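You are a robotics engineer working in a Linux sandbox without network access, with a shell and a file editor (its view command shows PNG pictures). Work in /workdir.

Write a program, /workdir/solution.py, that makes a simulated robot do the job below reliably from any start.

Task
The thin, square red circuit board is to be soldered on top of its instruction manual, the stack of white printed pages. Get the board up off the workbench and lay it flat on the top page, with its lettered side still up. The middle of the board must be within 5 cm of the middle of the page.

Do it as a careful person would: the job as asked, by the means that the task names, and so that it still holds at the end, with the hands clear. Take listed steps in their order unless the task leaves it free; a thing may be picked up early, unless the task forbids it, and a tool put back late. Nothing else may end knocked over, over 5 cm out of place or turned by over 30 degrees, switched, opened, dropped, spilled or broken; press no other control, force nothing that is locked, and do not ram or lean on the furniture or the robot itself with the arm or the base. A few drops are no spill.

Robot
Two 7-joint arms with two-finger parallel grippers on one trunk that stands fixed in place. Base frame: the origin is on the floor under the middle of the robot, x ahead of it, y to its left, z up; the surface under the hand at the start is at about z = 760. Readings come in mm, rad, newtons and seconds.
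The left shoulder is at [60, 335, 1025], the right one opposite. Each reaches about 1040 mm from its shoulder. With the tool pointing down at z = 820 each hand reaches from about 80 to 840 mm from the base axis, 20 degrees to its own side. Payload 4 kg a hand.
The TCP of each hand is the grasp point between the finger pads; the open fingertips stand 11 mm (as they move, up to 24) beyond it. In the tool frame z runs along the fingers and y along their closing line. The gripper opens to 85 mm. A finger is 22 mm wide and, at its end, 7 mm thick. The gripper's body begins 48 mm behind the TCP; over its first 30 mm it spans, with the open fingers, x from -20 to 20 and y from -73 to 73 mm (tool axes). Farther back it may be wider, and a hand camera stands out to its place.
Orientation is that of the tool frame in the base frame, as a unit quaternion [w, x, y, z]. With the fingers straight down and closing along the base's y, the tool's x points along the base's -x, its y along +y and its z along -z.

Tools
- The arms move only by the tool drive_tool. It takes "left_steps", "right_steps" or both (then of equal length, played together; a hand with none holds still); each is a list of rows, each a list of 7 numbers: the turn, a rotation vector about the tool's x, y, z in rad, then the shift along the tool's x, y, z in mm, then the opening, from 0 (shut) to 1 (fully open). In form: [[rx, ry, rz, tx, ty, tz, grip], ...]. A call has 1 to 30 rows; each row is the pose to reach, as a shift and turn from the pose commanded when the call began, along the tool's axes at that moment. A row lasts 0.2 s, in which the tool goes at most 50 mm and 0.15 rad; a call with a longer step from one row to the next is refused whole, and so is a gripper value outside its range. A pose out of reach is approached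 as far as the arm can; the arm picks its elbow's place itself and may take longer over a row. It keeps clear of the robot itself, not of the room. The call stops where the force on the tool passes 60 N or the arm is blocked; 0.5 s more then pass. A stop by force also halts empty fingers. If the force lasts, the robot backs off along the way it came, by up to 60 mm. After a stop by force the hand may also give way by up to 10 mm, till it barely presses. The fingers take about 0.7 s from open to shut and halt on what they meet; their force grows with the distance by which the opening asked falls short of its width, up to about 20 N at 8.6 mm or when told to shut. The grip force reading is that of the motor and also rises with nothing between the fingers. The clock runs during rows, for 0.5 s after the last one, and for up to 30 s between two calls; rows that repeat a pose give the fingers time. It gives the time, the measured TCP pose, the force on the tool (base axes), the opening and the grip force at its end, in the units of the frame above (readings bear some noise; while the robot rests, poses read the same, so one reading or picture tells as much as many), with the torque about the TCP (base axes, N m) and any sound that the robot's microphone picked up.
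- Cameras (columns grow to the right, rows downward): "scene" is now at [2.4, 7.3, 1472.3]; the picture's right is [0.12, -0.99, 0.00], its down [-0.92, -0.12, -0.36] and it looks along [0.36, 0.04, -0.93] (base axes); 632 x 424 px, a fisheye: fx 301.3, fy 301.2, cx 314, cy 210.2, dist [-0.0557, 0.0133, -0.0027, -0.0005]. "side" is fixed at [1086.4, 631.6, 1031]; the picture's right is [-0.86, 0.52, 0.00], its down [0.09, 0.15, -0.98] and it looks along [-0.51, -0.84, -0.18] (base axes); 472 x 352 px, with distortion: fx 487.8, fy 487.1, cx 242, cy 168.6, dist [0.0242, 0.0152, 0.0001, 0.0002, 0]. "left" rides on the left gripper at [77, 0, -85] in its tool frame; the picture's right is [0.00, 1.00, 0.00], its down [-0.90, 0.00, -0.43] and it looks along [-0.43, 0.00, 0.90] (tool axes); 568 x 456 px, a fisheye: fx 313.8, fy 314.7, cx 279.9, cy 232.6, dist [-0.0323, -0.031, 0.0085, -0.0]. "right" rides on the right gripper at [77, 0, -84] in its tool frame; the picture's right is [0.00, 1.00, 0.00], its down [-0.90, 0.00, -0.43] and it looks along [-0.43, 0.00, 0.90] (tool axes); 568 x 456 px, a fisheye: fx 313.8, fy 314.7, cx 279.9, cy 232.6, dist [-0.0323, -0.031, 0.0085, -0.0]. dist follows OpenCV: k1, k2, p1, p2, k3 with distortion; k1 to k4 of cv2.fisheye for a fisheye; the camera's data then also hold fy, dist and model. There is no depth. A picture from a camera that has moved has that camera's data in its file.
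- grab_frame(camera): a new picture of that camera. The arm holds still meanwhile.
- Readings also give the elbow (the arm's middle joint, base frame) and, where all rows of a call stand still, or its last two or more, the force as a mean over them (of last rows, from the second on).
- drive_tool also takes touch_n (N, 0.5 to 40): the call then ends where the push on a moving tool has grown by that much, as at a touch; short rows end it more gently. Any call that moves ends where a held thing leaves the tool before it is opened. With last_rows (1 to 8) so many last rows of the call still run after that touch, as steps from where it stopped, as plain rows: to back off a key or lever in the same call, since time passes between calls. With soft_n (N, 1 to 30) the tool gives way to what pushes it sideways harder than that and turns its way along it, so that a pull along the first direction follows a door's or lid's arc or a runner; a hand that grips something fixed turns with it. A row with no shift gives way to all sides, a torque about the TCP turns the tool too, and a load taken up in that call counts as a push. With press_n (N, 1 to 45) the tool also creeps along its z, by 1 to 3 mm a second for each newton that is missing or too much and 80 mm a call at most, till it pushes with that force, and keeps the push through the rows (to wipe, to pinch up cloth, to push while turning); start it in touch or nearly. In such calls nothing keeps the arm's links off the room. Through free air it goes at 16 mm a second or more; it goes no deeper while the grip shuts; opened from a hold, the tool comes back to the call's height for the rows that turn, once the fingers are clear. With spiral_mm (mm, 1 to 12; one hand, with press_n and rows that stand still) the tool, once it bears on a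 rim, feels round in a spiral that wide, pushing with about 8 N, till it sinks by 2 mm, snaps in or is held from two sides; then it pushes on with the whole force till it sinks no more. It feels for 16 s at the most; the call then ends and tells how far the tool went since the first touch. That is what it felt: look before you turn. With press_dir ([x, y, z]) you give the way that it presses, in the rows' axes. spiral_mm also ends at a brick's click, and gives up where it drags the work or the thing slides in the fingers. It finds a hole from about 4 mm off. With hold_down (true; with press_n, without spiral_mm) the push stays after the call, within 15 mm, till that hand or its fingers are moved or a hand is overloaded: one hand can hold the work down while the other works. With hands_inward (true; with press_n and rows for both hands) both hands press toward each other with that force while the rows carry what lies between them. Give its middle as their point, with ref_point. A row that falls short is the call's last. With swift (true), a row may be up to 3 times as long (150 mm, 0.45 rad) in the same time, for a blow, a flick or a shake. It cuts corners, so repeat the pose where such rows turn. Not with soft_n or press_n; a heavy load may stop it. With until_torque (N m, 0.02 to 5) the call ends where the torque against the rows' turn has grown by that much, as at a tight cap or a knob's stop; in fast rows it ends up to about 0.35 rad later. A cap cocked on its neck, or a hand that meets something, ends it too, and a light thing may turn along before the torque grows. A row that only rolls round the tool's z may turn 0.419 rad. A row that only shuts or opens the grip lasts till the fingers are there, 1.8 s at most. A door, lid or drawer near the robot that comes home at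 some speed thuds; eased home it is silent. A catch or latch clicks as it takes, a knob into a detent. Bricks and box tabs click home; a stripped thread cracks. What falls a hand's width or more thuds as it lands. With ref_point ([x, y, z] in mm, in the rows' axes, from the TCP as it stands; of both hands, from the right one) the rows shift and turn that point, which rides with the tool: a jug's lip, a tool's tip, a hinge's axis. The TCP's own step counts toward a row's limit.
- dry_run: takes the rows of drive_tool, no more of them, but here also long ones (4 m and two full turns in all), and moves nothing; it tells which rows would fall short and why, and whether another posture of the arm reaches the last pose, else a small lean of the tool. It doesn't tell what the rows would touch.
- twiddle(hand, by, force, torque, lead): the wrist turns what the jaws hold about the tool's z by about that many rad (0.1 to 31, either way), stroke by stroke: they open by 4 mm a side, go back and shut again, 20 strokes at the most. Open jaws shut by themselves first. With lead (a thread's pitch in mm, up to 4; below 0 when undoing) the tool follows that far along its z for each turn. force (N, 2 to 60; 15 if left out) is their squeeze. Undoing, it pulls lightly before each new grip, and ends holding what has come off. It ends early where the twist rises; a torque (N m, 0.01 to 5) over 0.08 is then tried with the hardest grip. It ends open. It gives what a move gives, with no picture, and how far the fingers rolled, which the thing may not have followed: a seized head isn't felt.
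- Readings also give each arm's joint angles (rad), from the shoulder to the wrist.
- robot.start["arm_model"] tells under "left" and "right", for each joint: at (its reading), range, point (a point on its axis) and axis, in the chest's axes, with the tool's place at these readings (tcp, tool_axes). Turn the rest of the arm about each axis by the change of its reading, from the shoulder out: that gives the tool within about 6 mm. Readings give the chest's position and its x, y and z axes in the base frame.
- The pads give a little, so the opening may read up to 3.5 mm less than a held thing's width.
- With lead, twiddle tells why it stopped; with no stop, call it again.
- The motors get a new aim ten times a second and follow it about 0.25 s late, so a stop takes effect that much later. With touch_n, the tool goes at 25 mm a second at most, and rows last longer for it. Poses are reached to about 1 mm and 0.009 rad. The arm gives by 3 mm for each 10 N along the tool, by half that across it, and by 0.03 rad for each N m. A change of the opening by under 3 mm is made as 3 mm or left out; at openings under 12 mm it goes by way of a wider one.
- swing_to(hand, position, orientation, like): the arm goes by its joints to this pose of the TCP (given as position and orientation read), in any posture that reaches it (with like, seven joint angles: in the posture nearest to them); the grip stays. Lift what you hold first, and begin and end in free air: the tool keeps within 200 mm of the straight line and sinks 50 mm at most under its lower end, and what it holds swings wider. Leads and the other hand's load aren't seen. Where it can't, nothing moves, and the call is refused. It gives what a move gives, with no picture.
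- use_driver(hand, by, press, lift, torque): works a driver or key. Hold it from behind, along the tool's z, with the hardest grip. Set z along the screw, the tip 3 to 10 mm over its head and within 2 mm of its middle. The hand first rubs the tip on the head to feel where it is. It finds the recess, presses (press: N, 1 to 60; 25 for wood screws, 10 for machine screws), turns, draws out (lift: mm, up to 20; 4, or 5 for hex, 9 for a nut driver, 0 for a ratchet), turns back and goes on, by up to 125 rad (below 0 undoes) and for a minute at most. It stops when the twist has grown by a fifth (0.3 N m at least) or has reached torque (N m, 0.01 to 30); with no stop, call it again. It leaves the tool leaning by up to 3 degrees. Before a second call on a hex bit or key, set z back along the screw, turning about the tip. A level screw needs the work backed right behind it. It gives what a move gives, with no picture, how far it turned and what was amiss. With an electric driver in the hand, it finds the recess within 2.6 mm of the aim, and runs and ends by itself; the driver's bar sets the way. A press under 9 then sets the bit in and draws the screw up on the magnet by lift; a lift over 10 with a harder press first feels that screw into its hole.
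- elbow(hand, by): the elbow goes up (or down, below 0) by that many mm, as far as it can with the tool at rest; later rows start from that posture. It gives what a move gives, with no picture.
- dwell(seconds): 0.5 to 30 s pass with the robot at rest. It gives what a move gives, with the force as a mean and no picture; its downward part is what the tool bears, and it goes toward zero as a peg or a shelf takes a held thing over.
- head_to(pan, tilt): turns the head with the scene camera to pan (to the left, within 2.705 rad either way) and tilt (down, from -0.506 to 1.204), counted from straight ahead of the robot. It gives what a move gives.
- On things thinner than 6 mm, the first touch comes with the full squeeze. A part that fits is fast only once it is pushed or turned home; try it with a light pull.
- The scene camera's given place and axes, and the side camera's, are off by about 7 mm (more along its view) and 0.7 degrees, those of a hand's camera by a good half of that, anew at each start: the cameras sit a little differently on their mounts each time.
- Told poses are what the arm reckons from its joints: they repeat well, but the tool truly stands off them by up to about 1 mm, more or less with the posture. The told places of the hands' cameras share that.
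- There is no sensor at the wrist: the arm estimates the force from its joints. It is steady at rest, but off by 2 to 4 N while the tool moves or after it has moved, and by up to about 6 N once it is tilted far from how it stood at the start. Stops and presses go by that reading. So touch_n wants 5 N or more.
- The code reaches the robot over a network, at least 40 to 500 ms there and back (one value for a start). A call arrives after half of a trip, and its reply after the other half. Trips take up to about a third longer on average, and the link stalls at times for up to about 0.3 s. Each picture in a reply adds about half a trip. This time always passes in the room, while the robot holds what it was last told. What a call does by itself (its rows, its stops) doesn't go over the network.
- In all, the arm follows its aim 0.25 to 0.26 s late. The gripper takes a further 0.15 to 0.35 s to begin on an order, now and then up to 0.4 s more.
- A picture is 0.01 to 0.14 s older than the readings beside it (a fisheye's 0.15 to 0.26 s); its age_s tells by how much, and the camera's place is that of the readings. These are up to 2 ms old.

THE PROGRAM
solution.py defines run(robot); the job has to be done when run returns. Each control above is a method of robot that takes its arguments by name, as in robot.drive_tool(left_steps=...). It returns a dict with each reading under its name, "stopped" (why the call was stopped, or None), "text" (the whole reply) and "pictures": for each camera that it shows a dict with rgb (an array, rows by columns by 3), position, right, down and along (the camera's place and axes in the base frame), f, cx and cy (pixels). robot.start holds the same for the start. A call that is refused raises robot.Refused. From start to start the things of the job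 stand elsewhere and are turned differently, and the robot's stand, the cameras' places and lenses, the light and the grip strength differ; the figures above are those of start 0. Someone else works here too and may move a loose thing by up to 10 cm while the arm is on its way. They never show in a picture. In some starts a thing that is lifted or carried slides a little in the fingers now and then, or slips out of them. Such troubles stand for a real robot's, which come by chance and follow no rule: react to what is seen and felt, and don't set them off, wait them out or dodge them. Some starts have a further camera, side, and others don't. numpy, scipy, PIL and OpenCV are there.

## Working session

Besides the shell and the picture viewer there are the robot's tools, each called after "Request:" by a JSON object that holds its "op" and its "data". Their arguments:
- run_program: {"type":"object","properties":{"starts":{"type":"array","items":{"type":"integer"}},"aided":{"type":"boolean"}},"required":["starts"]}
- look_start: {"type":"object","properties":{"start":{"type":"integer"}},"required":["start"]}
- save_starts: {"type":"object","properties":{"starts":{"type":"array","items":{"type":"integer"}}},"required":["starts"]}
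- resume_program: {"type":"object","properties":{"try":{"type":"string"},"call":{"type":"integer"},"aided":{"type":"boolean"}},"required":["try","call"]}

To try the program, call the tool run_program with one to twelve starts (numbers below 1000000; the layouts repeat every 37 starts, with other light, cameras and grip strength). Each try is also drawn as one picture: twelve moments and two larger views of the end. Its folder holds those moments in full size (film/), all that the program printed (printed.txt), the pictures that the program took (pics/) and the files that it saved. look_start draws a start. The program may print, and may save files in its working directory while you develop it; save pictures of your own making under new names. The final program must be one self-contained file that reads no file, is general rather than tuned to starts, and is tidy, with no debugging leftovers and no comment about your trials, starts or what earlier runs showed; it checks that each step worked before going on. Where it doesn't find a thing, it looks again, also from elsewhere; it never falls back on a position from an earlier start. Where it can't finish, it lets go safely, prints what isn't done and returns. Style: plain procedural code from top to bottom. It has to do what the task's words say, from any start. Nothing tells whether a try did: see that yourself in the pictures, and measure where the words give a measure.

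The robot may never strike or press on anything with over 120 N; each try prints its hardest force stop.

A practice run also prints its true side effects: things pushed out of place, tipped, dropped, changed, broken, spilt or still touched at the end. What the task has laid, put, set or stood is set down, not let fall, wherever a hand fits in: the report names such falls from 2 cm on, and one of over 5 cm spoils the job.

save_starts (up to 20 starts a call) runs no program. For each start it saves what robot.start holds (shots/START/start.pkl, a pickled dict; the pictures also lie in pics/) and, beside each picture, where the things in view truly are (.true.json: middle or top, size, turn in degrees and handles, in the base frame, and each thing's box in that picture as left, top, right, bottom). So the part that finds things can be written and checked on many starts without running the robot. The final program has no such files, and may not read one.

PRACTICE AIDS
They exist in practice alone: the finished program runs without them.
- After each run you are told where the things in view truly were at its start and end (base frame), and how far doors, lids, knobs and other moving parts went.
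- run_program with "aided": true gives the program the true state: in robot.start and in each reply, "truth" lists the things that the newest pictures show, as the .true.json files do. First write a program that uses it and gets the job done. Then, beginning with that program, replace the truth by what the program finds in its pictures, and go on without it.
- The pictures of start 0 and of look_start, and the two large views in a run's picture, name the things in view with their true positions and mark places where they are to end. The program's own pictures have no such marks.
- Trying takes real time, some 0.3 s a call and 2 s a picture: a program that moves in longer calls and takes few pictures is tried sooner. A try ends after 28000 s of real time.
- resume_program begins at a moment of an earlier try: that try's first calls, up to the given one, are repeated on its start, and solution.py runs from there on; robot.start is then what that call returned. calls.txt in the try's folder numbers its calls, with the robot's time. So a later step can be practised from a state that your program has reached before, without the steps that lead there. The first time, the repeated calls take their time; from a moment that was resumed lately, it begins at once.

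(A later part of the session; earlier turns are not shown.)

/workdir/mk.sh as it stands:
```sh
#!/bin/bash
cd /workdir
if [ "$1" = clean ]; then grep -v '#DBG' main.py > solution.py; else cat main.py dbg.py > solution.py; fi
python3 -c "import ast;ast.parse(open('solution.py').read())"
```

Request:
{"op": "run_program", "data": {"starts": [26,27,28,29,30,31,32,33,34,35,36], "aided": false}}

```text
start 26: the program ran to its end; ended at 133 s after 78 calls; force stops 1, the hardest at 60 N; side effects: none; picture: runs/023_start26/film.png
truly, at the start (base frame, mm): heater board middle [461.0, -189.0, 761.0], turned -77.0 degrees; stack of printed pages middle [745.0, -10.0, 762.0], turned -178.0 degrees; three-pin header middle [639.0, 175.0, 766.0], turned 31.0 degrees; black parts tray middle [650.0, 200.0, 768.0], turned -90.0 degrees; two-pin header middle [636.0, 223.0, 766.0], turned -43.0 degrees; three-pin header middle [661.0, 197.0, 766.0], turned -6.0 degrees; brass wool tip cleaner middle [635.0, -345.0, 781.0], turned -90.0 degrees; two-pin header middle [661.0, 226.0, 766.0], turned -80.0 degrees; solder wick reel middle [633.0, -456.0, 764.0], turned -80.0 degrees; flux jar lid middle [650.0, -570.0, 792.0], turned -90.0 degrees; iron rest middle [690.0, -265.0, 793.0], turned -90.0 degrees; instruction page middle [742.0, -11.0, 765.0], its own corners [[877.0, 102.0, 765.0], [598.0, 91.0, 765.0], [607.0, -125.0, 765.0], [886.0, -114.0, 765.0]], 100% lying open; instruction page middle [749.0, -13.0, 765.0], its own corners [[885.0, 100.0, 765.0], [605.0, 90.0, 765.0], [613.0, -125.0, 765.0], [892.0, -116.0, 765.0]], 100% lying open; flux jar middle [650.0, -570.0, 777.0], turned -90.0 degrees; black test lead middle [630.0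, 358.0, 766.0]; hot plate switch middle [626.0, -640.0, 812.0], slid to 0.0 (shut 0.0, open 12.0)
truly, at the end (base frame, mm): heater board middle [743.0, 12.0, 766.0], turned -43.0 degrees; stack of printed pages middle [745.0, -10.0, 762.0], turned -178.0 degrees; tweezers middle [452.0, 442.0, 765.0], turned -90.0 degrees; tweezer leg middle [448.0, 432.0, 765.0], turned to -0.0 degrees (shut 0.0, open 4.0); brass wool tip cleaner middle [635.0, -345.0, 781.0], turned -90.0 degrees; black test lead middle [630.0, 358.0, 766.0]; red test lead middle [649.0, 366.0, 768.0]; solder wick reel middle [633.0, -456.0, 764.0], turned -80.0 degrees; two-pin header middle [636.0, 223.0, 766.0], turned -43.0 degrees; iron rest middle [690.0, -265.0, 793.0], turned -90.0 degrees; black parts tray middle [650.0, 200.0, 768.0], turned -90.0 degrees; three-pin header middle [639.0, 175.0, 766.0], turned 31.0 degrees; three-pin header middle [661.0, 197.0, 766.0], turned -6.0 degrees; two-pin header middle [664.0, 175.0, 766.0], turned -90.0 degrees; piece of solder wire middle [655.0, -145.0, 760.0], turned -2.0 degrees; flux jar lid middle [650.0, -570.0, 792.0], turned -90.0 degrees
truly, parts that move: hot plate switch slides from 0 (shut) to 12 (open) mm: 0 at the start, 0 to 0 on the way, 0 at the end; tweezer leg turns from 0 (shut) to 4 (open) degrees: -0 at the start, -0 to -0 on the way, -0 at the end; multimeter dial turns from 0 (shut) to 135 (open) degrees: 0 at the start, 0 to 0 on the way, 0 at the end; near clip jaw turns from 0 (shut) to 22 (open) degrees: -0 at the start, -0 to -0 on the way, -0 at the end; near crocodile clip turns from -70 (shut) to 70 (open) degrees: -0 at the start, -0 to -0 on the way, -0 at the end; near arm link turns from -60 (shut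) to 60 (open) degrees: -0 at the start, -0 to -0 on the way, -0 at the end
Setback: stopped in row 16 (right hand): the force on the tool passed its limit at 60 N (the readings are from after the stop); the commanded pose is now the measured one
Setback: the board has slipped out of the fingers
The board lies on the middle of the top page.

start 27: the program ran to its end; ended at 122 s after 66 calls; force stops 0; side effects: none; picture: runs/023_start27/film.png
truly, at the start (base frame, mm): heater board middle [600.0, 152.0, 761.0], turned 70.0 degrees; stack of printed pages middle [845.0, 40.0, 762.0], turned -178.0 degrees; tweezer leg middle [548.0, 482.0, 765.0], turned to -0.0 degrees (shut 0.0, open 4.0); tweezers middle [552.0, 492.0, 765.0], turned -90.0 degrees; black test lead middle [730.0, 408.0, 766.0]; red test lead middle [749.0, 416.0, 768.0]; black parts tray middle [750.0, 250.0, 768.0], turned -90.0 degrees; three-pin header middle [739.0, 225.0, 766.0], turned 31.0 degrees; three-pin header middle [761.0, 247.0, 766.0], turned -6.0 degrees; brass wool tip cleaner middle [735.0, -295.0, 781.0], turned -90.0 degrees; piece of solder wire middle [755.0, -95.0, 760.0], turned -2.0 degrees; iron rest middle [790.0, -215.0, 793.0], turned -90.0 degrees; black test probe middle [865.0, 350.0, 766.0], turned 180.0 degrees; red test probe middle [865.0, 385.0, 766.0], turned 180.0 degrees; solder wick reel middle [733.0, -406.0, 764.0], turned -80.0 degrees; multimeter dial middle [872.0, 480.0, 798.0], turned to 0.0 degrees (shut 0.0, open 135.0)
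truly, at the end (base frame, mm): heater board middle [824.0, 22.0, 766.0], turned 41.0 degrees; stack of printed pages middle [845.0, 40.0, 762.0], turned -178.0 degrees; tweezer leg middle [548.0, 482.0, 765.0], turned to -0.0 degrees (shut 0.0, open 4.0); tweezers middle [552.0, 492.0, 765.0], turned -90.0 degrees; brass wool tip cleaner middle [735.0, -295.0, 781.0], turned -90.0 degrees; solder wick reel middle [733.0, -406.0, 764.0], turned -80.0 degrees; black test lead middle [730.0, 408.0, 766.0]; two-pin header middle [736.0, 273.0, 766.0], turned -43.0 degrees; red test lead middle [749.0, 416.0, 768.0]; black parts tray middle [750.0, 250.0, 768.0], turned -90.0 degrees; flux jar lid middle [750.0, -520.0, 792.0], turned -90.0 degrees; flux jar middle [750.0, -520.0, 777.0], turned -90.0 degrees; hot plate switch middle [726.0, -590.0, 812.0], slid to 0.0 (shut 0.0, open 12.0); iron rest middle [790.0, -215.0, 793.0], turned -90.0 degrees; piece of solder wire middle [755.0, -95.0, 760.0], turned -2.0 degrees; black test probe middle [865.0, 350.0, 766.0], turned 180.0 degrees
truly, parts that move: tweezer leg turns from 0 (shut) to 4 (open) degrees: -0 at the start, -0 to -0 on the way, -0 at the end; multimeter dial turns from 0 (shut) to 135 (open) degrees: 0 at the start, 0 to 0 on the way, 0 at the end; hot plate switch slides from 0 (shut) to 12 (open) mm: 0 at the start, 0 to 0 on the way, 0 at the end; near crocodile clip turns from -70 (shut) to 70 (open) degrees: -0 at the start, -0 to -0 on the way, -0 at the end; near clip jaw turns from 0 (shut) to 22 (open) degrees: -0 at the start, -0 to -0 on the way, -0 at the end; near arm link turns from -60 (shut) to 60 (open) degrees: -0 at the start, -0 to -0 on the way, -0 at the end; cross bar turns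 from -90 (shut) to 90 (open) degrees: 0 at the start, 0 to 0 on the way, 0 at the end; magnifier arm turns from -50 (shut) to 50 (open) degrees: -0 at the start, -0 to -0 on the way, -0 at the end
Setback: the board has slipped out of the fingers
The board lies on the middle of the top page.

start 28: the program ran to its end; ended at 118 s after 68 calls; force stops 0; side effects: none; picture: runs/023_start28/film.png
truly, at the start (base frame, mm): heater board middle [463.0, 234.0, 761.0], turned 81.0 degrees; stack of printed pages middle [795.0, -10.0, 762.0], turned -178.0 degrees; tweezers middle [502.0, 442.0, 765.0], turned -90.0 degrees; tweezer leg middle [498.0, 432.0, 765.0], turned to -0.0 degrees (shut 0.0, open 4.0); black test lead middle [680.0, 358.0, 766.0]; red test lead middle [699.0, 366.0, 768.0]; black parts tray middle [700.0, 200.0, 768.0], turned -90.0 degrees; three-pin header middle [689.0, 175.0, 766.0], turned 31.0 degrees; three-pin header middle [711.0, 197.0, 766.0], turned -6.0 degrees; piece of solder wire middle [705.0, -145.0, 760.0], turned -2.0 degrees; black test probe middle [815.0, 300.0, 766.0], turned 180.0 degrees; red test probe middle [815.0, 335.0, 766.0], turned 180.0 degrees; multimeter dial middle [822.0, 430.0, 798.0], turned to 0.0 degrees (shut 0.0, open 135.0); instruction page middle [792.0, -11.0, 765.0], its own corners [[927.0, 102.0, 765.0], [648.0, 91.0, 765.0], [657.0, -125.0, 765.0], [936.0, -114.0, 765.0]], 100% lying open; iron rest middle [740.0, -265.0, 793.0], turned -90.0 degrees; instruction page middle [799.0, -13.0, 765.0], its own corners [[935.0, 100.0, 765.0], [655.0, 90.0, 765.0], [663.0, -125.0, 765.0], [942.0, -116.0, 765.0]], 100% lying open
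truly, at the end (base frame, mm): heater board middle [792.0, -8.0, 766.0], turned 126.0 degrees; stack of printed pages middle [795.0, -10.0, 762.0], turned -178.0 degrees; three-pin header middle [689.0, 175.0, 766.0], turned 31.0 degrees; black parts tray middle [700.0, 200.0, 768.0], turned -90.0 degrees; three-pin header middle [711.0, 197.0, 766.0], turned -6.0 degrees; black test lead middle [680.0, 358.0, 766.0]; red test lead middle [699.0, 366.0, 768.0]; black test probe middle [815.0, 300.0, 766.0], turned 180.0 degrees; instruction page middle [792.0, -11.0, 765.0], its own corners [[927.0, 103.0, 765.0], [648.0, 90.0, 765.0], [657.0, -125.0, 765.0], [936.0, -113.0, 765.0]], 100% lying open; red test probe middle [815.0, 335.0, 766.0], turned 180.0 degrees; instruction page middle [799.0, -13.0, 765.0], its own corners [[934.0, 100.0, 765.0], [655.0, 90.0, 765.0], [663.0, -126.0, 765.0], [942.0, -116.0, 765.0]], 100% lying open; near crocodile clip middle [912.0, 123.0, 844.0], turned to -0.0 degrees (shut -70.0, open 70.0); near clip jaw middle [916.0, 119.0, 855.0], turned to -0.0 degrees (shut 0.0, open 22.0); piece of solder wire middle [705.0, -145.0, 760.0], turned -2.0 degrees; near arm link middle [917.0, 135.0, 822.0], turned to -0.0 degrees (shut -60.0, open 60.0); solder reel middle [771.0, -191.0, 774.0], turned -168.0 degrees
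truly, parts that move: tweezer leg turns from 0 (shut) to 4 (open) degrees: -0 at the start, -0 to -0 on the way, -0 at the end; multimeter dial turns from 0 (shut) to 135 (open) degrees: 0 at the start, 0 to 0 on the way, 0 at the end; hot plate switch slides from 0 (shut) to 12 (open) mm: 0 at the start, 0 to 0 on the way, 0 at the end; near clip jaw turns from 0 (shut) to 22 (open) degrees: -0 at the start, -0 to -0 on the way, -0 at the end; near crocodile clip turns from -70 (shut) to 70 (open) degrees: -0 at the start, -0 to -0 on the way, -0 at the end; near arm link turns from -60 (shut) to 60 (open) degrees: -0 at the start, -0 to -0 on the way, -0 at the end; cross bar turns from -90 (shut) to 90 (open) degrees: 0 at the start, 0 to 0 on the way, 0 at the end; magnifier arm turns from -50 (shut) to 50 (open) degrees: -0 at the start, -0 to -0 on the way, -0 at the end
The board lies on the middle of the top page.

start 29: the program ran to its end; ended at 115 s after 76 calls; force stops 0; side effects: none; picture: runs/023_start29/film.png
truly, at the start (base frame, mm): heater board middle [435.0, 8.0, 761.0], turned 115.0 degrees; stack of printed pages middle [714.0, -44.0, 762.0], turned -177.0 degrees; brass wool tip cleaner middle [685.0, -395.0, 781.0], turned -90.0 degrees; tweezer leg middle [498.0, 382.0, 765.0], turned to -0.0 degrees (shut 0.0, open 4.0); tweezers middle [502.0, 392.0, 765.0], turned -90.0 degrees; iron rest middle [740.0, -315.0, 793.0], turned -90.0 degrees; piece of solder wire middle [705.0, -195.0, 760.0], turned -2.0 degrees; black test lead middle [680.0, 308.0, 766.0]; two-pin header middle [686.0, 173.0, 766.0], turned -43.0 degrees; solder wick reel middle [683.0, -506.0, 764.0], turned -80.0 degrees; red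 test lead middle [699.0, 316.0, 768.0]; three-pin header middle [689.0, 125.0, 766.0], turned 31.0 degrees; black parts tray middle [700.0, 150.0, 768.0], turned -90.0 degrees; two-pin header middle [711.0, 176.0, 766.0], turned -80.0 degrees; three-pin header middle [711.0, 147.0, 766.0], turned -6.0 degrees; solder reel middle [771.0, -241.0, 774.0], turned -168.0 degrees
truly, at the end (base frame, mm): heater board middle [716.0, -47.0, 766.0], turned 127.0 degrees; stack of printed pages middle [714.0, -44.0, 762.0], turned -177.0 degrees; black parts tray middle [700.0, 150.0, 768.0], turned -90.0 degrees; black test lead middle [680.0, 308.0, 766.0]; red test lead middle [699.0, 316.0, 768.0]; instruction page middle [713.0, -47.0, 765.0], its own corners [[848.0, 68.0, 765.0], [569.0, 54.0, 765.0], [579.0, -161.0, 765.0], [858.0, -148.0, 765.0]], 100% lying open; instruction page middle [720.0, -48.0, 765.0], its own corners [[855.0, 66.0, 765.0], [576.0, 54.0, 765.0], [585.0, -162.0, 765.0], [864.0, -150.0, 765.0]], 100% lying open; tweezers middle [502.0, 392.0, 765.0], turned -90.0 degrees; tweezer leg middle [498.0, 382.0, 765.0], turned to -0.0 degrees (shut 0.0, open 4.0); black test probe middle [815.0, 250.0, 766.0], turned 180.0 degrees; piece of solder wire middle [705.0, -195.0, 760.0], turned -2.0 degrees; red test probe middle [815.0, 285.0, 766.0], turned 180.0 degrees; solder reel middle [771.0, -241.0, 774.0], turned -168.0 degrees; near crocodile clip middle [912.0, 73.0, 844.0], turned to -0.0 degrees (shut -70.0, open 70.0); near clip jaw middle [916.0, 69.0, 855.0], turned to -0.0 degrees (shut 0.0, open 22.0); iron rest middle [740.0, -315.0, 793.0], turned -90.0 degrees
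truly, parts that move: tweezer leg turns from 0 (shut) to 4 (open) degrees: -0 at the start, -0 to -0 on the way, -0 at the end; multimeter dial turns from 0 (shut) to 135 (open) degrees: 0 at the start, 0 to 0 on the way, 0 at the end; near crocodile clip turns from -70 (shut) to 70 (open) degrees: -0 at the start, -0 to -0 on the way, -0 at the end; near clip jaw turns from 0 (shut) to 22 (open) degrees: -0 at the start, -0 to -0 on the way, -0 at the end; near arm link turns from -60 (shut) to 60 (open) degrees: -0 at the start, -0 to -0 on the way, -0 at the end; cross bar turns from -90 (shut) to 90 (open) degrees: 0 at the start, 0 to 0 on the way, 0 at the end
The board lies on the middle of the top page.

start 30: the program ran to its end; ended at 126 s after 84 calls; force stops 0; side effects: none; picture: runs/023_start30/film.png
truly, at the start (base frame, mm): heater board middle [512.0, 41.0, 761.0], turned 177.0 degrees; stack of printed pages middle [845.0, -60.0, 762.0], turned -178.0 degrees; tweezer leg middle [548.0, 382.0, 765.0], turned to -0.0 degrees (shut 0.0, open 4.0); tweezers middle [552.0, 392.0, 765.0], turned -90.0 degrees; black test lead middle [730.0, 308.0, 766.0]; red test lead middle [749.0, 316.0, 768.0]; black parts tray middle [750.0, 150.0, 768.0], turned -90.0 degrees; three-pin header middle [739.0, 125.0, 766.0], turned 31.0 degrees; three-pin header middle [761.0, 147.0, 766.0], turned -6.0 degrees; two-pin header middle [764.0, 125.0, 766.0], turned -90.0 degrees; black test probe middle [865.0, 250.0, 766.0], turned 180.0 degrees; red test probe middle [865.0, 285.0, 766.0], turned 180.0 degrees; multimeter dial middle [872.0, 380.0, 798.0], turned to 0.0 degrees (shut 0.0, open 135.0); multimeter middle [880.0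, 380.0, 782.0], turned -90.0 degrees; piece of solder wire middle [755.0, -195.0, 760.0], turned -2.0 degrees
truly, at the end (base frame, mm): heater board middle [840.0, -61.0, 766.0], turned -144.0 degrees; stack of printed pages middle [845.0, -60.0, 762.0], turned -178.0 degrees; three-pin header middle [739.0, 125.0, 766.0], turned 31.0 degrees; black parts tray middle [750.0, 150.0, 768.0], turned -90.0 degrees; two-pin header middle [764.0, 125.0, 766.0], turned -90.0 degrees; three-pin header middle [761.0, 147.0, 766.0], turned -6.0 degrees; black test lead middle [730.0, 308.0, 766.0]; red test lead middle [749.0, 316.0, 768.0]; black test probe middle [865.0, 250.0, 766.0], turned 180.0 degrees; instruction page middle [843.0, -63.0, 765.0], its own corners [[977.0, 52.0, 765.0], [698.0, 37.0, 765.0], [710.0, -178.0, 765.0], [989.0, -163.0, 765.0]], 100% lying open; red test probe middle [865.0, 285.0, 766.0], turned 180.0 degrees; near crocodile clip middle [962.0, 73.0, 844.0], turned to -0.0 degrees (shut -70.0, open 70.0); instruction page middle [850.0, -64.0, 765.0], its own corners [[985.0, 50.0, 765.0], [706.0, 37.0, 765.0], [715.0, -178.0, 765.0], [995.0, -166.0, 765.0]], 100% lying open; near clip jaw middle [966.0, 69.0, 855.0], turned to -0.0 degrees (shut 0.0, open 22.0); near arm link middle [967.0, 85.0, 822.0], turned to -0.0 degrees (shut -60.0, open 60.0); piece of solder wire middle [755.0, -195.0, 760.0], turned -2.0 degrees
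truly, parts that move: tweezer leg turns from 0 (shut) to 4 (open) degrees: -0 at the start, -0 to -0 on the way, -0 at the end; multimeter dial turns from 0 (shut) to 135 (open) degrees: 0 at the start, 0 to 0 on the way, 0 at the end; near clip jaw turns from 0 (shut) to 22 (open) degrees: -0 at the start, -0 to -0 on the way, -0 at the end; near crocodile clip turns from -70 (shut) to 70 (open) degrees: -0 at the start, -0 to -0 on the way, -0 at the end; near arm link turns from -60 (shut) to 60 (open) degrees: -0 at the start, -0 to -0 on the way, -0 at the end; cross bar turns from -90 (shut) to 90 (open) degrees: 0 at the start, 0 to 0 on the way, 0 at the end
The board lies on the middle of the top page.

start 31: the program ran to its end; ended at 100 s after 68 calls; force stops 0; side effects: none; picture: runs/023_start31/film.png
truly, at the start (base frame, mm): heater board middle [396.0, 65.0, 761.0], turned -85.0 degrees; stack of printed pages middle [745.0, -10.0, 762.0], turned -178.0 degrees; brass wool tip cleaner middle [635.0, -345.0, 781.0], turned -90.0 degrees; iron rest middle [690.0, -265.0, 793.0], turned -90.0 degrees; piece of solder wire middle [655.0, -145.0, 760.0], turned -2.0 degrees; solder wick reel middle [633.0, -456.0, 764.0], turned -80.0 degrees; solder reel middle [721.0, -191.0, 774.0], turned -168.0 degrees; two-pin header middle [636.0, 223.0, 766.0], turned -43.0 degrees; three-pin header middle [639.0, 175.0, 766.0], turned 31.0 degrees; black parts tray middle [650.0, 200.0, 768.0], turned -90.0 degrees; two-pin header middle [661.0, 226.0, 766.0], turned -80.0 degrees; three-pin header middle [661.0, 197.0, 766.0], turned -6.0 degrees; black test lead middle [630.0, 358.0, 766.0]; tweezers middle [452.0, 442.0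, 765.0], turned -90.0 degrees; tweezer leg middle [448.0, 432.0, 765.0], turned to -0.0 degrees (shut 0.0, open 4.0); red test lead middle [649.0, 366.0, 768.0]
truly, at the end (base frame, mm): heater board middle [750.0, -11.0, 766.0], turned -54.0 degrees; stack of printed pages middle [745.0, -10.0, 762.0], turned -178.0 degrees; three-pin header middle [639.0, 175.0, 766.0], turned 31.0 degrees; black parts tray middle [650.0, 200.0, 768.0], turned -90.0 degrees; three-pin header middle [661.0, 197.0, 766.0], turned -6.0 degrees; black test lead middle [630.0, 358.0, 766.0]; red test lead middle [649.0, 366.0, 768.0]; black test probe middle [765.0, 300.0, 766.0], turned 180.0 degrees; red test probe middle [765.0, 335.0, 766.0], turned 180.0 degrees; instruction page middle [743.0, -13.0, 765.0], its own corners [[878.0, 101.0, 765.0], [599.0, 88.0, 765.0], [609.0, -128.0, 765.0], [888.0, -114.0, 765.0]], 100% lying open; near crocodile clip middle [862.0, 123.0, 844.0], turned to -0.0 degrees (shut -70.0, open 70.0); near clip jaw middle [866.0, 119.0, 855.0], turned to -0.0 degrees (shut 0.0, open 22.0); instruction page middle [750.0, -15.0, 765.0], its own corners [[885.0, 99.0, 765.0], [606.0, 88.0, 765.0], [615.0, -128.0, 765.0], [894.0, -117.0, 765.0]], 100% lying open; piece of solder wire middle [655.0, -145.0, 760.0], turned -2.0 degrees; near arm link middle [867.0, 135.0, 822.0], turned to -0.0 degrees (shut -60.0, open 60.0); solder reel middle [721.0, -191.0, 774.0], turned -168.0 degrees
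truly, parts that move: tweezer leg turns from 0 (shut) to 4 (open) degrees: -0 at the start, -0 to -0 on the way, -0 at the end; hot plate switch slides from 0 (shut) to 12 (open) mm: 0 at the start, 0 to 0 on the way, 0 at the end; near clip jaw turns from 0 (shut) to 22 (open) degrees: -0 at the start, -0 to -0 on the way, -0 at the end; near crocodile clip turns from -70 (shut) to 70 (open) degrees: -0 at the start, -0 to -0 on the way, -0 at the end; near arm link turns from -60 (shut) to 60 (open) degrees: -0 at the start, -0 to -0 on the way, -0 at the end; cross bar turns from -90 (shut) to 90 (open) degrees: 0 at the start, 0 to 0 on the way, 0 at the end; magnifier arm turns from -50 (shut) to 50 (open) degrees: -0 at the start, -0 to -0 on the way, -0 at the end
The board lies on the middle of the top page.

start 32: the program ran to its end; ended at 122 s after 66 calls; force stops 0; side effects: none; picture: runs/023_start32/film.png
truly, at the start (base frame, mm): heater board middle [492.0, 264.0, 761.0], turned -118.0 degrees; stack of printed pages middle [660.0, 53.0, 762.0], turned -169.0 degrees; tweezers middle [452.0, 492.0, 765.0], turned -90.0 degrees; tweezer leg middle [448.0, 483.0, 765.0], turned to -0.0 degrees (shut 0.0, open 4.0); black test lead middle [630.0, 408.0, 766.0]; red test lead middle [649.0, 416.0, 768.0]; piece of solder wire middle [655.0, -95.0, 760.0], turned -2.0 degrees; multimeter dial middle [772.0, 480.0, 798.0], turned to 0.0 degrees (shut 0.0, open 135.0); instruction page middle [657.0, 51.0, 765.0], its own corners [[773.0, 185.0, 765.0], [499.0, 129.0, 765.0], [542.0, -83.0, 765.0], [816.0, -27.0, 765.0]], 100% lying open; instruction page middle [664.0, 51.0, 765.0], its own corners [[780.0, 184.0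, 765.0], [506.0, 130.0, 765.0], [548.0, -82.0, 765.0], [822.0, -28.0, 765.0]], 100% lying open; multimeter middle [780.0, 480.0, 782.0], turned -90.0 degrees; red test probe middle [765.0, 385.0, 766.0], turned 180.0 degrees; nine-volt battery middle [795.0, 570.0, 784.0], turned -75.0 degrees; two-pin header middle [636.0, 273.0, 766.0], turned -43.0 degrees; black test probe middle [765.0, 350.0, 766.0], turned 180.0 degrees; hex key middle [675.0, 735.0, 761.0], turned 2.0 degrees
truly, at the end (base frame, mm): heater board middle [660.0, 53.0, 766.0], turned -144.0 degrees; stack of printed pages middle [660.0, 53.0, 762.0], turned -169.0 degrees; two-pin header middle [636.0, 273.0, 766.0], turned -43.0 degrees; black parts tray middle [650.0, 250.0, 768.0], turned -90.0 degrees; two-pin header middle [661.0, 276.0, 766.0], turned -80.0 degrees; black test lead middle [630.0, 408.0, 766.0]; instruction page middle [658.0, 50.0, 765.0], its own corners [[773.0, 185.0, 765.0], [500.0, 127.0, 765.0], [544.0, -84.0, 765.0], [817.0, -27.0, 765.0]], 100% lying open; red test lead middle [649.0, 416.0, 768.0]; instruction page middle [665.0, 50.0, 765.0], its own corners [[781.0, 184.0, 765.0], [507.0, 129.0, 765.0], [549.0, -83.0, 765.0], [823.0, -28.0, 765.0]], 100% lying open; tweezers middle [452.0, 492.0, 765.0], turned -90.0 degrees; tweezer leg middle [448.0, 483.0, 765.0], turned to -0.0 degrees (shut 0.0, open 4.0); black test probe middle [765.0, 350.0, 766.0], turned 180.0 degrees; piece of solder wire middle [655.0, -95.0, 760.0], turned -2.0 degrees; red test probe middle [765.0, 385.0, 766.0], turned 180.0 degrees; near crocodile clip middle [862.0, 173.0, 844.0], turned to -0.0 degrees (shut -70.0, open 70.0); solder reel middle [721.0, -141.0, 774.0],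 turned -168.0 degrees
truly, parts that move: tweezer leg turns from 0 (shut) to 4 (open) degrees: -0 at the start, -0 to -0 on the way, -0 at the end; multimeter dial turns from 0 (shut) to 135 (open) degrees: 0 at the start, 0 to 0 on the way, 0 at the end; hot plate switch slides from 0 (shut) to 12 (open) mm: 0 at the start, 0 to 0 on the way, 0 at the end; near crocodile clip turns from -70 (shut) to 70 (open) degrees: -0 at the start, -0 to -0 on the way, -0 at the end; near arm link turns from -60 (shut) to 60 (open) degrees: -0 at the start, -0 to -0 on the way, -0 at the end
The board lies on the middle of the top page.

start 33: the program ran to its end; ended at 96 s after 60 calls; force stops 0; side effects: none; picture: runs/023_start33/film.png
truly, at the start (base frame, mm): heater board middle [497.0, 161.0, 761.0], turned -3.0 degrees; stack of printed pages middle [745.0, -60.0, 762.0], turned -178.0 degrees; piece of solder wire middle [655.0, -195.0, 760.0], turned -2.0 degrees; three-pin header middle [639.0, 125.0, 766.0], turned 31.0 degrees; black parts tray middle [650.0, 150.0, 768.0], turned -90.0 degrees; black test lead middle [630.0, 308.0, 766.0]; two-pin header middle [661.0, 176.0, 766.0], turned -80.0 degrees; three-pin header middle [661.0, 147.0, 766.0], turned -6.0 degrees; iron rest middle [690.0, -315.0, 793.0], turned -90.0 degrees; red test lead middle [649.0, 316.0, 768.0]; tweezers middle [452.0, 392.0, 765.0], turned -90.0 degrees; solder reel middle [721.0, -241.0, 774.0], turned -168.0 degrees; tweezer leg middle [448.0, 382.0, 765.0], turned to -0.0 degrees (shut 0.0, open 4.0); brass wool tip cleaner middle [635.0, -395.0, 781.0], turned -90.0 degrees; instruction page middle [742.0, -61.0, 765.0], its own corners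 [[877.0, 52.0, 765.0], [598.0, 41.0, 765.0], [607.0, -175.0, 765.0], [886.0, -164.0, 765.0]], 100% lying open; instruction page middle [749.0, -63.0, 765.0], its own corners [[885.0, 50.0, 765.0], [605.0, 40.0, 765.0], [613.0, -175.0, 765.0], [892.0, -166.0, 765.0]], 100% lying open
truly, at the end (base frame, mm): heater board middle [740.0, -91.0, 766.0], turned 45.0 degrees; stack of printed pages middle [745.0, -60.0, 762.0], turned -178.0 degrees; tweezers middle [452.0, 392.0, 765.0], turned -90.0 degrees; tweezer leg middle [448.0, 382.0, 765.0], turned to -0.0 degrees (shut 0.0, open 4.0); brass wool tip cleaner middle [635.0, -395.0, 781.0], turned -90.0 degrees; black test lead middle [630.0, 308.0, 766.0]; red test lead middle [649.0, 316.0, 768.0]; iron rest middle [690.0, -315.0, 793.0], turned -90.0 degrees; solder wick reel middle [633.0, -506.0, 764.0], turned -80.0 degrees; two-pin header middle [636.0, 173.0, 766.0], turned -43.0 degrees; piece of solder wire middle [655.0, -195.0, 760.0], turned -2.0 degrees; two-pin header middle [661.0, 176.0, 766.0], turned -80.0 degrees; black parts tray middle [650.0, 150.0, 768.0], turned -90.0 degrees; three-pin header middle [661.0, 147.0, 766.0], turned -6.0 degrees; three-pin header middle [639.0, 125.0, 766.0], turned 31.0 degrees; red test probe middle [765.0, 285.0, 766.0], turned 180.0 degrees
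truly, parts that move: tweezer leg turns from 0 (shut) to 4 (open) degrees: -0 at the start, -0 to -0 on the way, -0 at the end; multimeter dial turns from 0 (shut) to 135 (open) degrees: 0 at the start, 0 to 0 on the way, 0 at the end; near clip jaw turns from 0 (shut) to 22 (open) degrees: -0 at the start, -0 to -0 on the way, -0 at the end; near crocodile clip turns from -70 (shut) to 70 (open) degrees: -0 at the start, -0 to -0 on the way, -0 at the end; near arm link turns from -60 (shut) to 60 (open) degrees: -0 at the start, -0 to -0 on the way, -0 at the end; cross bar turns from -90 (shut) to 90 (open) degrees: 0 at the start, 0 to 0 on the way, 0 at the end
Setback: the board has slipped out of the fingers
The board lies on the middle of the top page.

start 34: the program ran to its end; ended at 125 s after 75 calls; force stops 0; side effects: none; picture: runs/023_start34/film.png
truly, at the start (base frame, mm): heater board middle [607.0, 263.0, 761.0], turned 15.0 degrees; stack of printed pages middle [845.0, 41.0, 762.0], turned -178.0 degrees; tweezers middle [552.0, 492.0, 765.0], turned -90.0 degrees; tweezer leg middle [548.0, 483.0, 765.0], turned to -0.0 degrees (shut 0.0, open 4.0); black test lead middle [730.0, 408.0, 766.0]; red test lead middle [749.0, 416.0, 768.0]; multimeter dial middle [872.0, 480.0, 798.0], turned to 0.0 degrees (shut 0.0, open 135.0); two-pin header middle [736.0, 273.0, 766.0], turned -43.0 degrees; red test probe middle [865.0, 385.0, 766.0], turned 180.0 degrees; multimeter middle [880.0, 480.0, 782.0], turned -90.0 degrees; black parts tray middle [750.0, 250.0, 768.0], turned -90.0 degrees; black test probe middle [865.0, 350.0, 766.0], turned 180.0 degrees; three-pin header middle [761.0, 247.0, 766.0],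 turned -6.0 degrees; three-pin header middle [739.0, 225.0, 766.0], turned 31.0 degrees; nine-volt battery middle [895.0, 570.0, 784.0], turned -75.0 degrees; hex key middle [775.0, 735.0, 761.0], turned 2.0 degrees
truly, at the end (base frame, mm): heater board middle [837.0, 36.0, 766.0], turned 33.0 degrees; stack of printed pages middle [845.0, 41.0, 762.0], turned -178.0 degrees; three-pin header middle [739.0, 225.0, 766.0], turned 31.0 degrees; black parts tray middle [750.0, 250.0, 768.0], turned -90.0 degrees; two-pin header middle [736.0, 273.0, 766.0], turned -43.0 degrees; black test lead middle [730.0, 408.0, 766.0]; red test lead middle [749.0, 416.0, 768.0]; black test probe middle [865.0, 350.0, 766.0], turned 180.0 degrees; red test probe middle [865.0, 385.0, 766.0], turned 180.0 degrees; instruction page middle [844.0, 38.0, 765.0], its own corners [[979.0, 151.0, 765.0], [700.0, 140.0, 765.0], [708.0, -75.0, 765.0], [988.0, -64.0, 765.0]], 100% lying open; instruction page middle [850.0, 37.0, 765.0], its own corners [[986.0, 149.0, 765.0], [707.0, 140.0, 765.0], [714.0, -76.0, 765.0], [993.0, -66.0, 765.0]], 100% lying open; near crocodile clip middle [962.0, 173.0, 844.0], turned to -0.0 degrees (shut -70.0, open 70.0); piece of solder wire middle [755.0, -95.0, 760.0], turned -2.0 degrees; near arm link middle [967.0, 185.0, 822.0], turned to -0.0 degrees (shut -60.0, open 60.0); solder reel middle [821.0, -141.0, 774.0], turned -168.0 degrees; tweezers middle [552.0, 492.0, 765.0], turned -90.0 degrees
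truly, parts that move: tweezer leg turns from 0 (shut) to 4 (open) degrees: -0 at the start, -0 to -0 on the way, -0 at the end; multimeter dial turns from 0 (shut) to 135 (open) degrees: 0 at the start, 0 to 0 on the way, 0 at the end; hot plate switch slides from 0 (shut) to 12 (open) mm: 0 at the start, 0 to 0 on the way, 0 at the end; near arm link turns from -60 (shut) to 60 (open) degrees: -0 at the start, -0 to -0 on the way, -0 at the end; near crocodile clip turns from -70 (shut) to 70 (open) degrees: -0 at the start, -0 to -0 on the way, -0 at the end; cross bar turns from -90 (shut) to 90 (open) degrees: 0 at the start, 0 to 0 on the way, 0 at the end; magnifier arm turns from -50 (shut) to 50 (open) degrees: -0 at the start, -0 to -0 on the way, -0 at the end
The board lies on the middle of the top page.

start 35: the program ran to its end; ended at 118 s after 75 calls; force stops 0; side effects: none; picture: runs/023_start35/film.png
truly, at the start (base frame, mm): heater board middle [522.0, 182.0, 761.0], turned -82.0 degrees; stack of printed pages middle [845.0, -60.0, 762.0], turned -178.0 degrees; tweezer leg middle [548.0, 382.0, 765.0], turned to -0.0 degrees (shut 0.0, open 4.0); tweezers middle [552.0, 392.0, 765.0], turned -90.0 degrees; black test lead middle [730.0, 308.0, 766.0]; black parts tray middle [750.0, 150.0, 768.0], turned -90.0 degrees; red test lead middle [749.0, 316.0, 768.0]; piece of solder wire middle [755.0, -195.0, 760.0], turned -2.0 degrees; brass wool tip cleaner middle [735.0, -395.0, 781.0], turned -90.0 degrees; iron rest middle [790.0, -315.0, 793.0], turned -90.0 degrees; black test probe middle [865.0, 250.0, 766.0], turned 180.0 degrees; red test probe middle [865.0, 285.0, 766.0], turned 180.0 degrees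; solder reel middle [821.0, -241.0, 774.0], turned -168.0 degrees
truly, at the end (base frame, mm): heater board middle [845.0, -62.0, 766.0], turned -61.0 degrees; stack of printed pages middle [845.0, -60.0, 762.0], turned -178.0 degrees; three-pin header middle [739.0, 125.0, 766.0], turned 31.0 degrees; black parts tray middle [750.0, 150.0, 768.0], turned -90.0 degrees; black test lead middle [730.0, 308.0, 766.0]; red test lead middle [749.0, 316.0, 768.0]; black test probe middle [865.0, 250.0, 766.0], turned 180.0 degrees; red test probe middle [865.0, 285.0, 766.0], turned 180.0 degrees; instruction page middle [843.0, -62.0, 765.0], its own corners [[978.0, 52.0, 765.0], [699.0, 41.0, 765.0], [707.0, -175.0, 765.0], [986.0, -164.0, 765.0]], 100% lying open; near crocodile clip middle [962.0, 73.0, 844.0], turned to -0.0 degrees (shut -70.0, open 70.0); near clip jaw middle [966.0, 69.0, 855.0], turned to -0.0 degrees (shut 0.0, open 22.0); piece of solder wire middle [755.0, -195.0, 760.0], turned -2.0 degrees; instruction page middle [849.0, -63.0, 765.0], its own corners [[985.0, 50.0, 765.0], [706.0, 40.0, 765.0], [713.0, -176.0, 765.0], [992.0, -166.0, 765.0]], 100% lying open; near arm link middle [967.0, 85.0, 822.0], turned to -0.0 degrees (shut -60.0, open 60.0); solder reel middle [821.0, -241.0, 774.0], turned -168.0 degrees; tweezers middle [552.0, 392.0, 765.0], turned -90.0 degrees
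truly, parts that move: tweezer leg turns from 0 (shut) to 4 (open) degrees: -0 at the start, -0 to -0 on the way, -0 at the end; multimeter dial turns from 0 (shut) to 135 (open) degrees: 0 at the start, 0 to 0 on the way, 0 at the end; near crocodile clip turns from -70 (shut) to 70 (open) degrees: -0 at the start, -0 to -0 on the way, -0 at the end; near clip jaw turns from 0 (shut) to 22 (open) degrees: -0 at the start, -0 to -0 on the way, -0 at the end; near arm link turns from -60 (shut) to 60 (open) degrees: -0 at the start, -0 to -0 on the way, -0 at the end; cross bar turns from -90 (shut) to 90 (open) degrees: 0 at the start, 0 to 0 on the way, 0 at the end; magnifier arm turns from -50 (shut) to 50 (open) degrees: -0 at the start, -0 to -0 on the way, -0 at the end
The board lies on the middle of the top page.

start 36: the program ran to its end; ended at 130 s after 68 calls; force stops 0; side effects: none; picture: runs/023_start36/film.png
truly, at the start (base frame, mm): heater board middle [488.0, -92.0, 761.0], turned -81.0 degrees; stack of printed pages middle [845.0, -59.0, 762.0], turned -178.0 degrees; tweezer leg middle [548.0, 383.0, 765.0], turned to -0.0 degrees (shut 0.0, open 4.0); tweezers middle [552.0, 392.0, 765.0], turned -90.0 degrees; two-pin header middle [736.0, 173.0, 766.0], turned -43.0 degrees; three-pin header middle [739.0, 125.0, 766.0], turned 31.0 degrees; black parts tray middle [750.0, 150.0, 768.0], turned -90.0 degrees; three-pin header middle [761.0, 147.0, 766.0], turned -6.0 degrees; black test lead middle [730.0, 308.0, 766.0]; two-pin header middle [764.0, 125.0, 766.0], turned -90.0 degrees; brass wool tip cleaner middle [735.0, -395.0, 781.0], turned -90.0 degrees; red test lead middle [749.0, 316.0, 768.0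]; piece of solder wire middle [755.0, -195.0, 760.0], turned -2.0 degrees; iron rest middle [790.0, -315.0, 793.0], turned -90.0 degrees; solder wick reel middle [733.0, -506.0, 764.0], turned -80.0 degrees; black test probe middle [865.0, 250.0, 766.0], turned 180.0 degrees
truly, at the end (base frame, mm): heater board middle [848.0, -60.0, 766.0], turned -125.0 degrees; stack of printed pages middle [845.0, -59.0, 762.0], turned -178.0 degrees; piece of solder wire middle [755.0, -195.0, 760.0], turned -2.0 degrees; iron rest middle [790.0, -315.0, 793.0], turned -90.0 degrees; solder reel middle [821.0, -241.0, 774.0], turned -168.0 degrees; brass wool tip cleaner middle [735.0, -395.0, 781.0], turned -90.0 degrees; instruction page middle [842.0, -61.0, 765.0], its own corners [[978.0, 52.0, 765.0], [698.0, 41.0, 765.0], [707.0, -174.0, 765.0], [986.0, -164.0, 765.0]], 100% lying open; instruction page middle [849.0, -62.0, 765.0], its own corners [[985.0, 50.0, 765.0], [706.0, 41.0, 765.0], [713.0, -175.0, 765.0], [992.0, -166.0, 765.0]], 100% lying open; three-pin header middle [739.0, 125.0, 766.0], turned 31.0 degrees; solder wick reel middle [733.0, -506.0, 764.0], turned -80.0 degrees; two-pin header middle [764.0, 125.0, 766.0], turned -90.0 degrees; three-pin header middle [761.0, 147.0, 766.0], turned -6.0 degrees; black parts tray middle [750.0, 150.0, 768.0], turned -90.0 degrees; two-pin header middle [736.0, 173.0, 766.0], turned -43.0 degrees; two-pin header middle [761.0, 176.0, 766.0], turned -80.0 degrees; soldering iron middle [970.0, -284.0, 771.0], turned -90.0 degrees
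truly, parts that move: tweezer leg turns from 0 (shut) to 4 (open) degrees: -0 at the start, -0 to -0 on the way, -0 at the end; hot plate switch slides from 0 (shut) to 12 (open) mm: 0 at the start, 0 to 0 on the way, 0 at the end; near clip jaw turns from 0 (shut) to 22 (open) degrees: -0 at the start, -0 to -0 on the way, -0 at the end; near crocodile clip turns from -70 (shut) to 70 (open) degrees: -0 at the start, -0 to -0 on the way, -0 at the end; near arm link turns from -60 (shut) to 60 (open) degrees: -0 at the start, -0 to -0 on the way, -0 at the end
The board lies on the middle of the top page.
```

```bash
cd /workdir && cat runs/023_start26/calls.txt | cut -c1-260; ls runs/023_start26 runs/023_start26/pics runs/023_start26/film
```

```text
1 1.3 s head_to
2 15.9 s swing_to
3 18.3 s swing_to
4 18.4 s grab_frame
5 18.6 s grab_frame
6 20.6 s drive_tool
7 20.7 s grab_frame
8 23.6 s drive_tool
9 26.1 s drive_tool
10 26.2 s grab_frame
11 30.1 s drive_tool
12 32.0 s drive_tool
13 33.3 s drive_tool
14 36.8 s swing_to
15 36.8 s grab_frame
16 37.1 s grab_frame
17 39.3 s drive_tool
18 39.4 s grab_frame
19 41.9 s drive_tool
20 44.4 s drive_tool
21 44.4 s grab_frame
22 49.8 s drive_tool
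23 51.2 s drive_tool
24 52.5 s drive_tool
25 53.3 s drive_tool
26 53.4 s grab_frame
27 55.3 s drive_tool
28 57.7 s drive_tool
29 57.7 s grab_frame
30 61.3 s drive_tool
31 63.2 s drive_tool
32 64.6 s drive_tool
33 65.3 s drive_tool
34 65.4 s grab_frame
35 67.3 s drive_tool
36 69.8 s drive_tool
37 69.9 s grab_frame
38 72.7 s drive_tool
39 74.0 s drive_tool
40 75.4 s drive_tool
41 76.2 s drive_tool
42 76.3 s grab_frame
43 80.0 s drive_tool
44 80.1 s grab_frame
45 82.7 s drive_tool
46 82.8 s grab_frame
47 84.0 s drive_tool
48 92.3 s swing_to
49 92.4 s grab_frame
50 93.9 s drive_tool
51 95.2 s drive_tool
52 95.3 s grab_frame
53 98.0 s drive_tool
54 98.0 s grab_frame
55 99.5 s drive_tool
56 102.5 s drive_tool
57 105.8 s drive_tool
58 107.4 s drive_tool
59 107.5 s grab_frame
60 108.8 s drive_tool
61 108.8 s grab_frame
62 110.2 s drive_tool
63 110.2 s grab_frame
64 111.5 s drive_tool
65 111.6 s grab_frame
66 112.9 s drive_tool
67 113.0 s grab_frame
68 114.3 s drive_tool
69 114.4 s grab_frame
70 115.7 s drive_tool
71 115.8 s grab_frame
72 117.1 s drive_tool
73 117.7 s drive_tool
74 118.8 s drive_tool
75 121.0 s swing_to
76 132.9 s swing_to
77 132.9 s grab_frame
78 133.2 s grab_frame
runs/023_start26:
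calls.txt
film
film.png
pics
printed.txt
solution.py

runs/023_start26/film:
00_0s.png
01_18s.png
02_30s.png
03_37s.png
04_50s.png
05_61s.png
06_80s.png
07_92s.png
08_98s.png
09_112s.png
10_133s.png
11_133s.png

runs/023_start26/pics:
000_left.json
000_left.png
000_right.json
000_right.png
000_scene.json
000_scene.png
000_side.json
000_side.png
005_scene.json
005_scene.png
006_scene.json
006_scene.png
008_right.json
008_right.png
012_right.json
012_right.png
019_scene.json
019_scene.png
020_scene.json
020_scene.png
022_right.json
022_right.png
026_right.json
026_right.png
032_right.json
032_right.png
036_right.json
036_right.png
042_right.json
042_right.png
046_right.json
046_right.png
052_right.json
052_right.png
055_right.json
055_right.png
057_scene.json
057_scene.png
061_scene.json
061_scene.png
064_scene.json
064_scene.png
066_scene.json
066_scene.png
072_left.json
072_left.png
074_left.json
074_left.png
076_left.json
076_left.png
079_left.json
079_left.png
081_left.json
081_left.png
083_left.json
083_left.png
085_left.json
085_left.png
093_scene.json
093_scene.png
094_scene.json
094_scene.png
```

View /workdir/runs/023_start26/film.png

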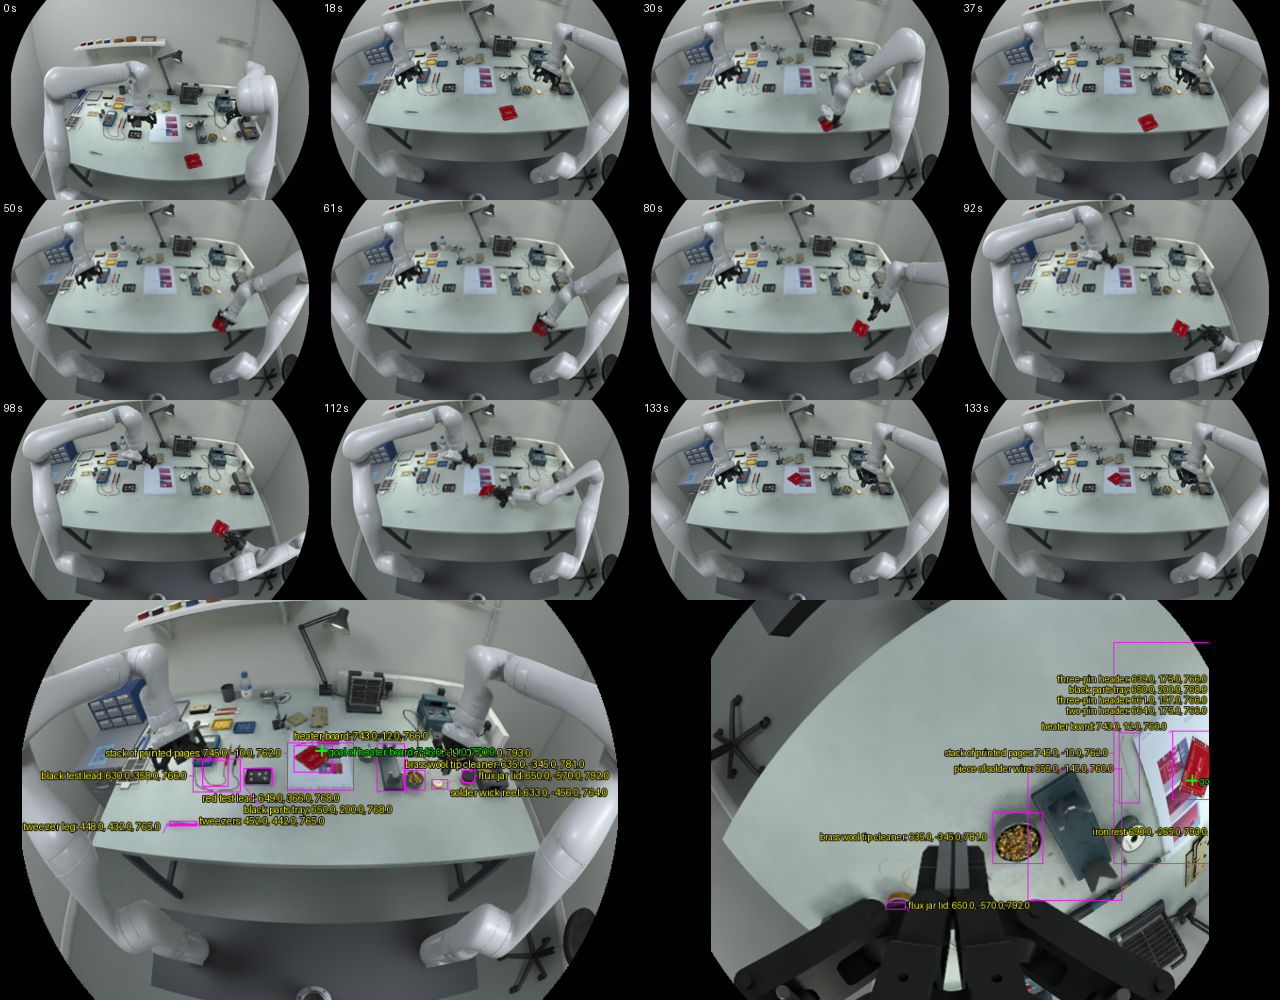

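View /workdir/runs/023_start26/film/02_30s.png

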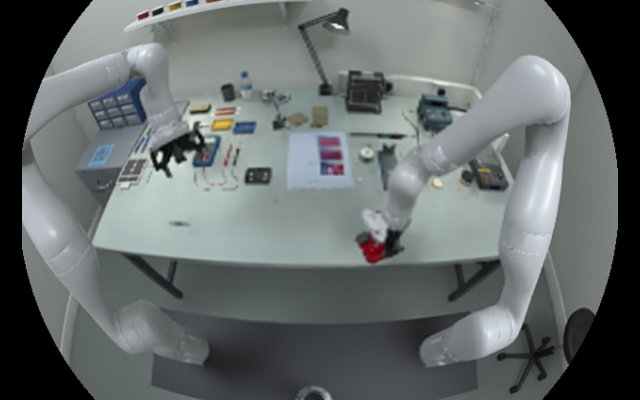

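```bash
cd /workdir && cat dbg.py; sed -n '/^def rub/,/^def rise/p' main.py; cat runs/023_start26/pics/012_right.json; echo; cat runs/023_start26/pics/008_right.json
```

```text
DBG = {}
np.set_printoptions(precision=1, suppress=True, linewidth=220)
TRUE = {}
_print = print
def LOG(*a):
    with open('log.txt', 'a') as f:
        _print(*a, file=f)
def print(*a):
    LOG('>>>', *a)
    _print(*a)
def CHECK(robot, what, cam, val):
    if what in ('lifted', 'down', 'setback', 'peek'):
        look(robot, 'scene')
    b, p = TRUE.get('heater board'), TRUE.get('stack of printed pages')
    info = {k: round(float(v), 2) for k, v in DBG.items()}
    DBG.clear()
    for h in SIDE:
        if b and holds_board(h):
            info['inhand'] = pose(h)[1].T @ (b['centre'] - pose(h)[0])
    if what in ('board', 'held') and val is not None and b:
        LOG('   #', what, cam, 'err', val[0] - b['centre'], round(np.degrees(square_turn(val[1] - (np.radians(b['yaw']) if what == 'board' else 0))), 1), 'true', b['centre'], b['yaw'], b['tilt'], info)
    elif what == 'page' and val is not None and p:
        LOG('   #', what, cam, 'err', (val[0] if isinstance(val, tuple) else val) - p['centre'], 'true', p['centre'], p['yaw'], TRUE.get('sheets'), info)
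    else:
        LOG('   #', what, cam, val, info, b and (b['centre'], b['yaw'], b['tilt'], b['foot_top_z']))
class Spy:
    def __init__(self, robot):
        self.robot, self.n = robot, 0
    def __getattr__(self, name):
        f = getattr(self.robot, name)
        if name in ('start', 'Refused'):
            return f
        def g(**kw):
            r = f(**kw)
            self.n += 1
            if name == 'grab_frame':
                for t in r.get('truth', []):
                    TRUE[t['name']] = t
                TRUE['sheets'] = [t['centre'][:2] for t in r.get('truth', []) if t['name'] == 'instruction page']
            h = kw.get('hand') or ('left' if 'left_steps' in kw else 'right' if 'right_steps' in kw else None)
            if h and name != 'dry_run':
                o = {k: v for k, v in kw.items() if k.endswith('_n')}
                LOG(self.n, name[:5], h[0], len(kw.get(h + '_steps', [])), o, 't', r['clock'], r[h + '_position'], 'F', r[h + '_force'], 'g', r[h + '_finger_gap'], r[h + '_grip_force'], 'q', [round(q, 1) for q in r[h + '_joint angles']], 'ez', int(r[h + '_elbow'][2]), (r['stopped'] or '')[:75], [l for l in r['text'].split('\n') if 'sound' in l or 'short' in l or 'thud' in l] or '')
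            return r
        return g
_run = run
def run(robot):
    _run(Spy(robot))
def rub(robot, hand, goal, goal_axes, gap, force, step):
    """Moves the fingertips level to a pose while they press down; each call first builds up the push."""
    for _ in range(8):
        position, axes = pose(hand)
        length = apart(goal, position)
        part = min(1.0, 25 * step / (length + 1e-6))
        spin = Rotation.from_rotvec(part * Rotation.from_matrix(goal_axes @ axes.T).as_rotvec()).as_matrix()
        waypoints = [(position, axes)] * 4 + [(position + part * (goal - position) * [1, 1, 0], spin @ axes)]
        stopped = drive(robot, hand, waypoints, gap, min(step, 2 + length / 15),
                        press_n=max(force, 1.0), press_dir=(axes.T @ -UP).tolist())
        if stopped and LOST_TOUCH not in stopped:
            raise Setback(stopped)
        if part == 1 and not stopped:
            return
    raise Setback("the fingertips keep losing touch with the board")


def rise(robot, hand, gap):
{"position": [449.0, -121.3, 867.0], "right": [0.9747, 0.2234, 0.0018], "down": [0.2008, -0.8795, 0.4316], "along": [0.098, -0.4202, -0.9021], "f": 313.8, "cx": 279.9, "cy": 232.6, "fy": 314.7, "dist": [-0.0323, -0.031, 0.0085, -0.0], "model": "fisheye", "age_s": 0.168}
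{"position": [392.4, -131.0, 1006.3], "right": [0.574, 0.8189, -0.0007], "down": [0.739, -0.5176, 0.4313], "along": [0.3529, -0.2481, -0.9022], "f": 313.8, "cx": 279.9, "cy": 232.6, "fy": 314.7, "dist": [-0.0323, -0.031, 0.0085, -0.0], "model": "fisheye", "age_s": 0.16}
```

```bash
cd /workdir && cp solution.py clean_v9.py && ./mk.sh
```

```text
(no output)
```

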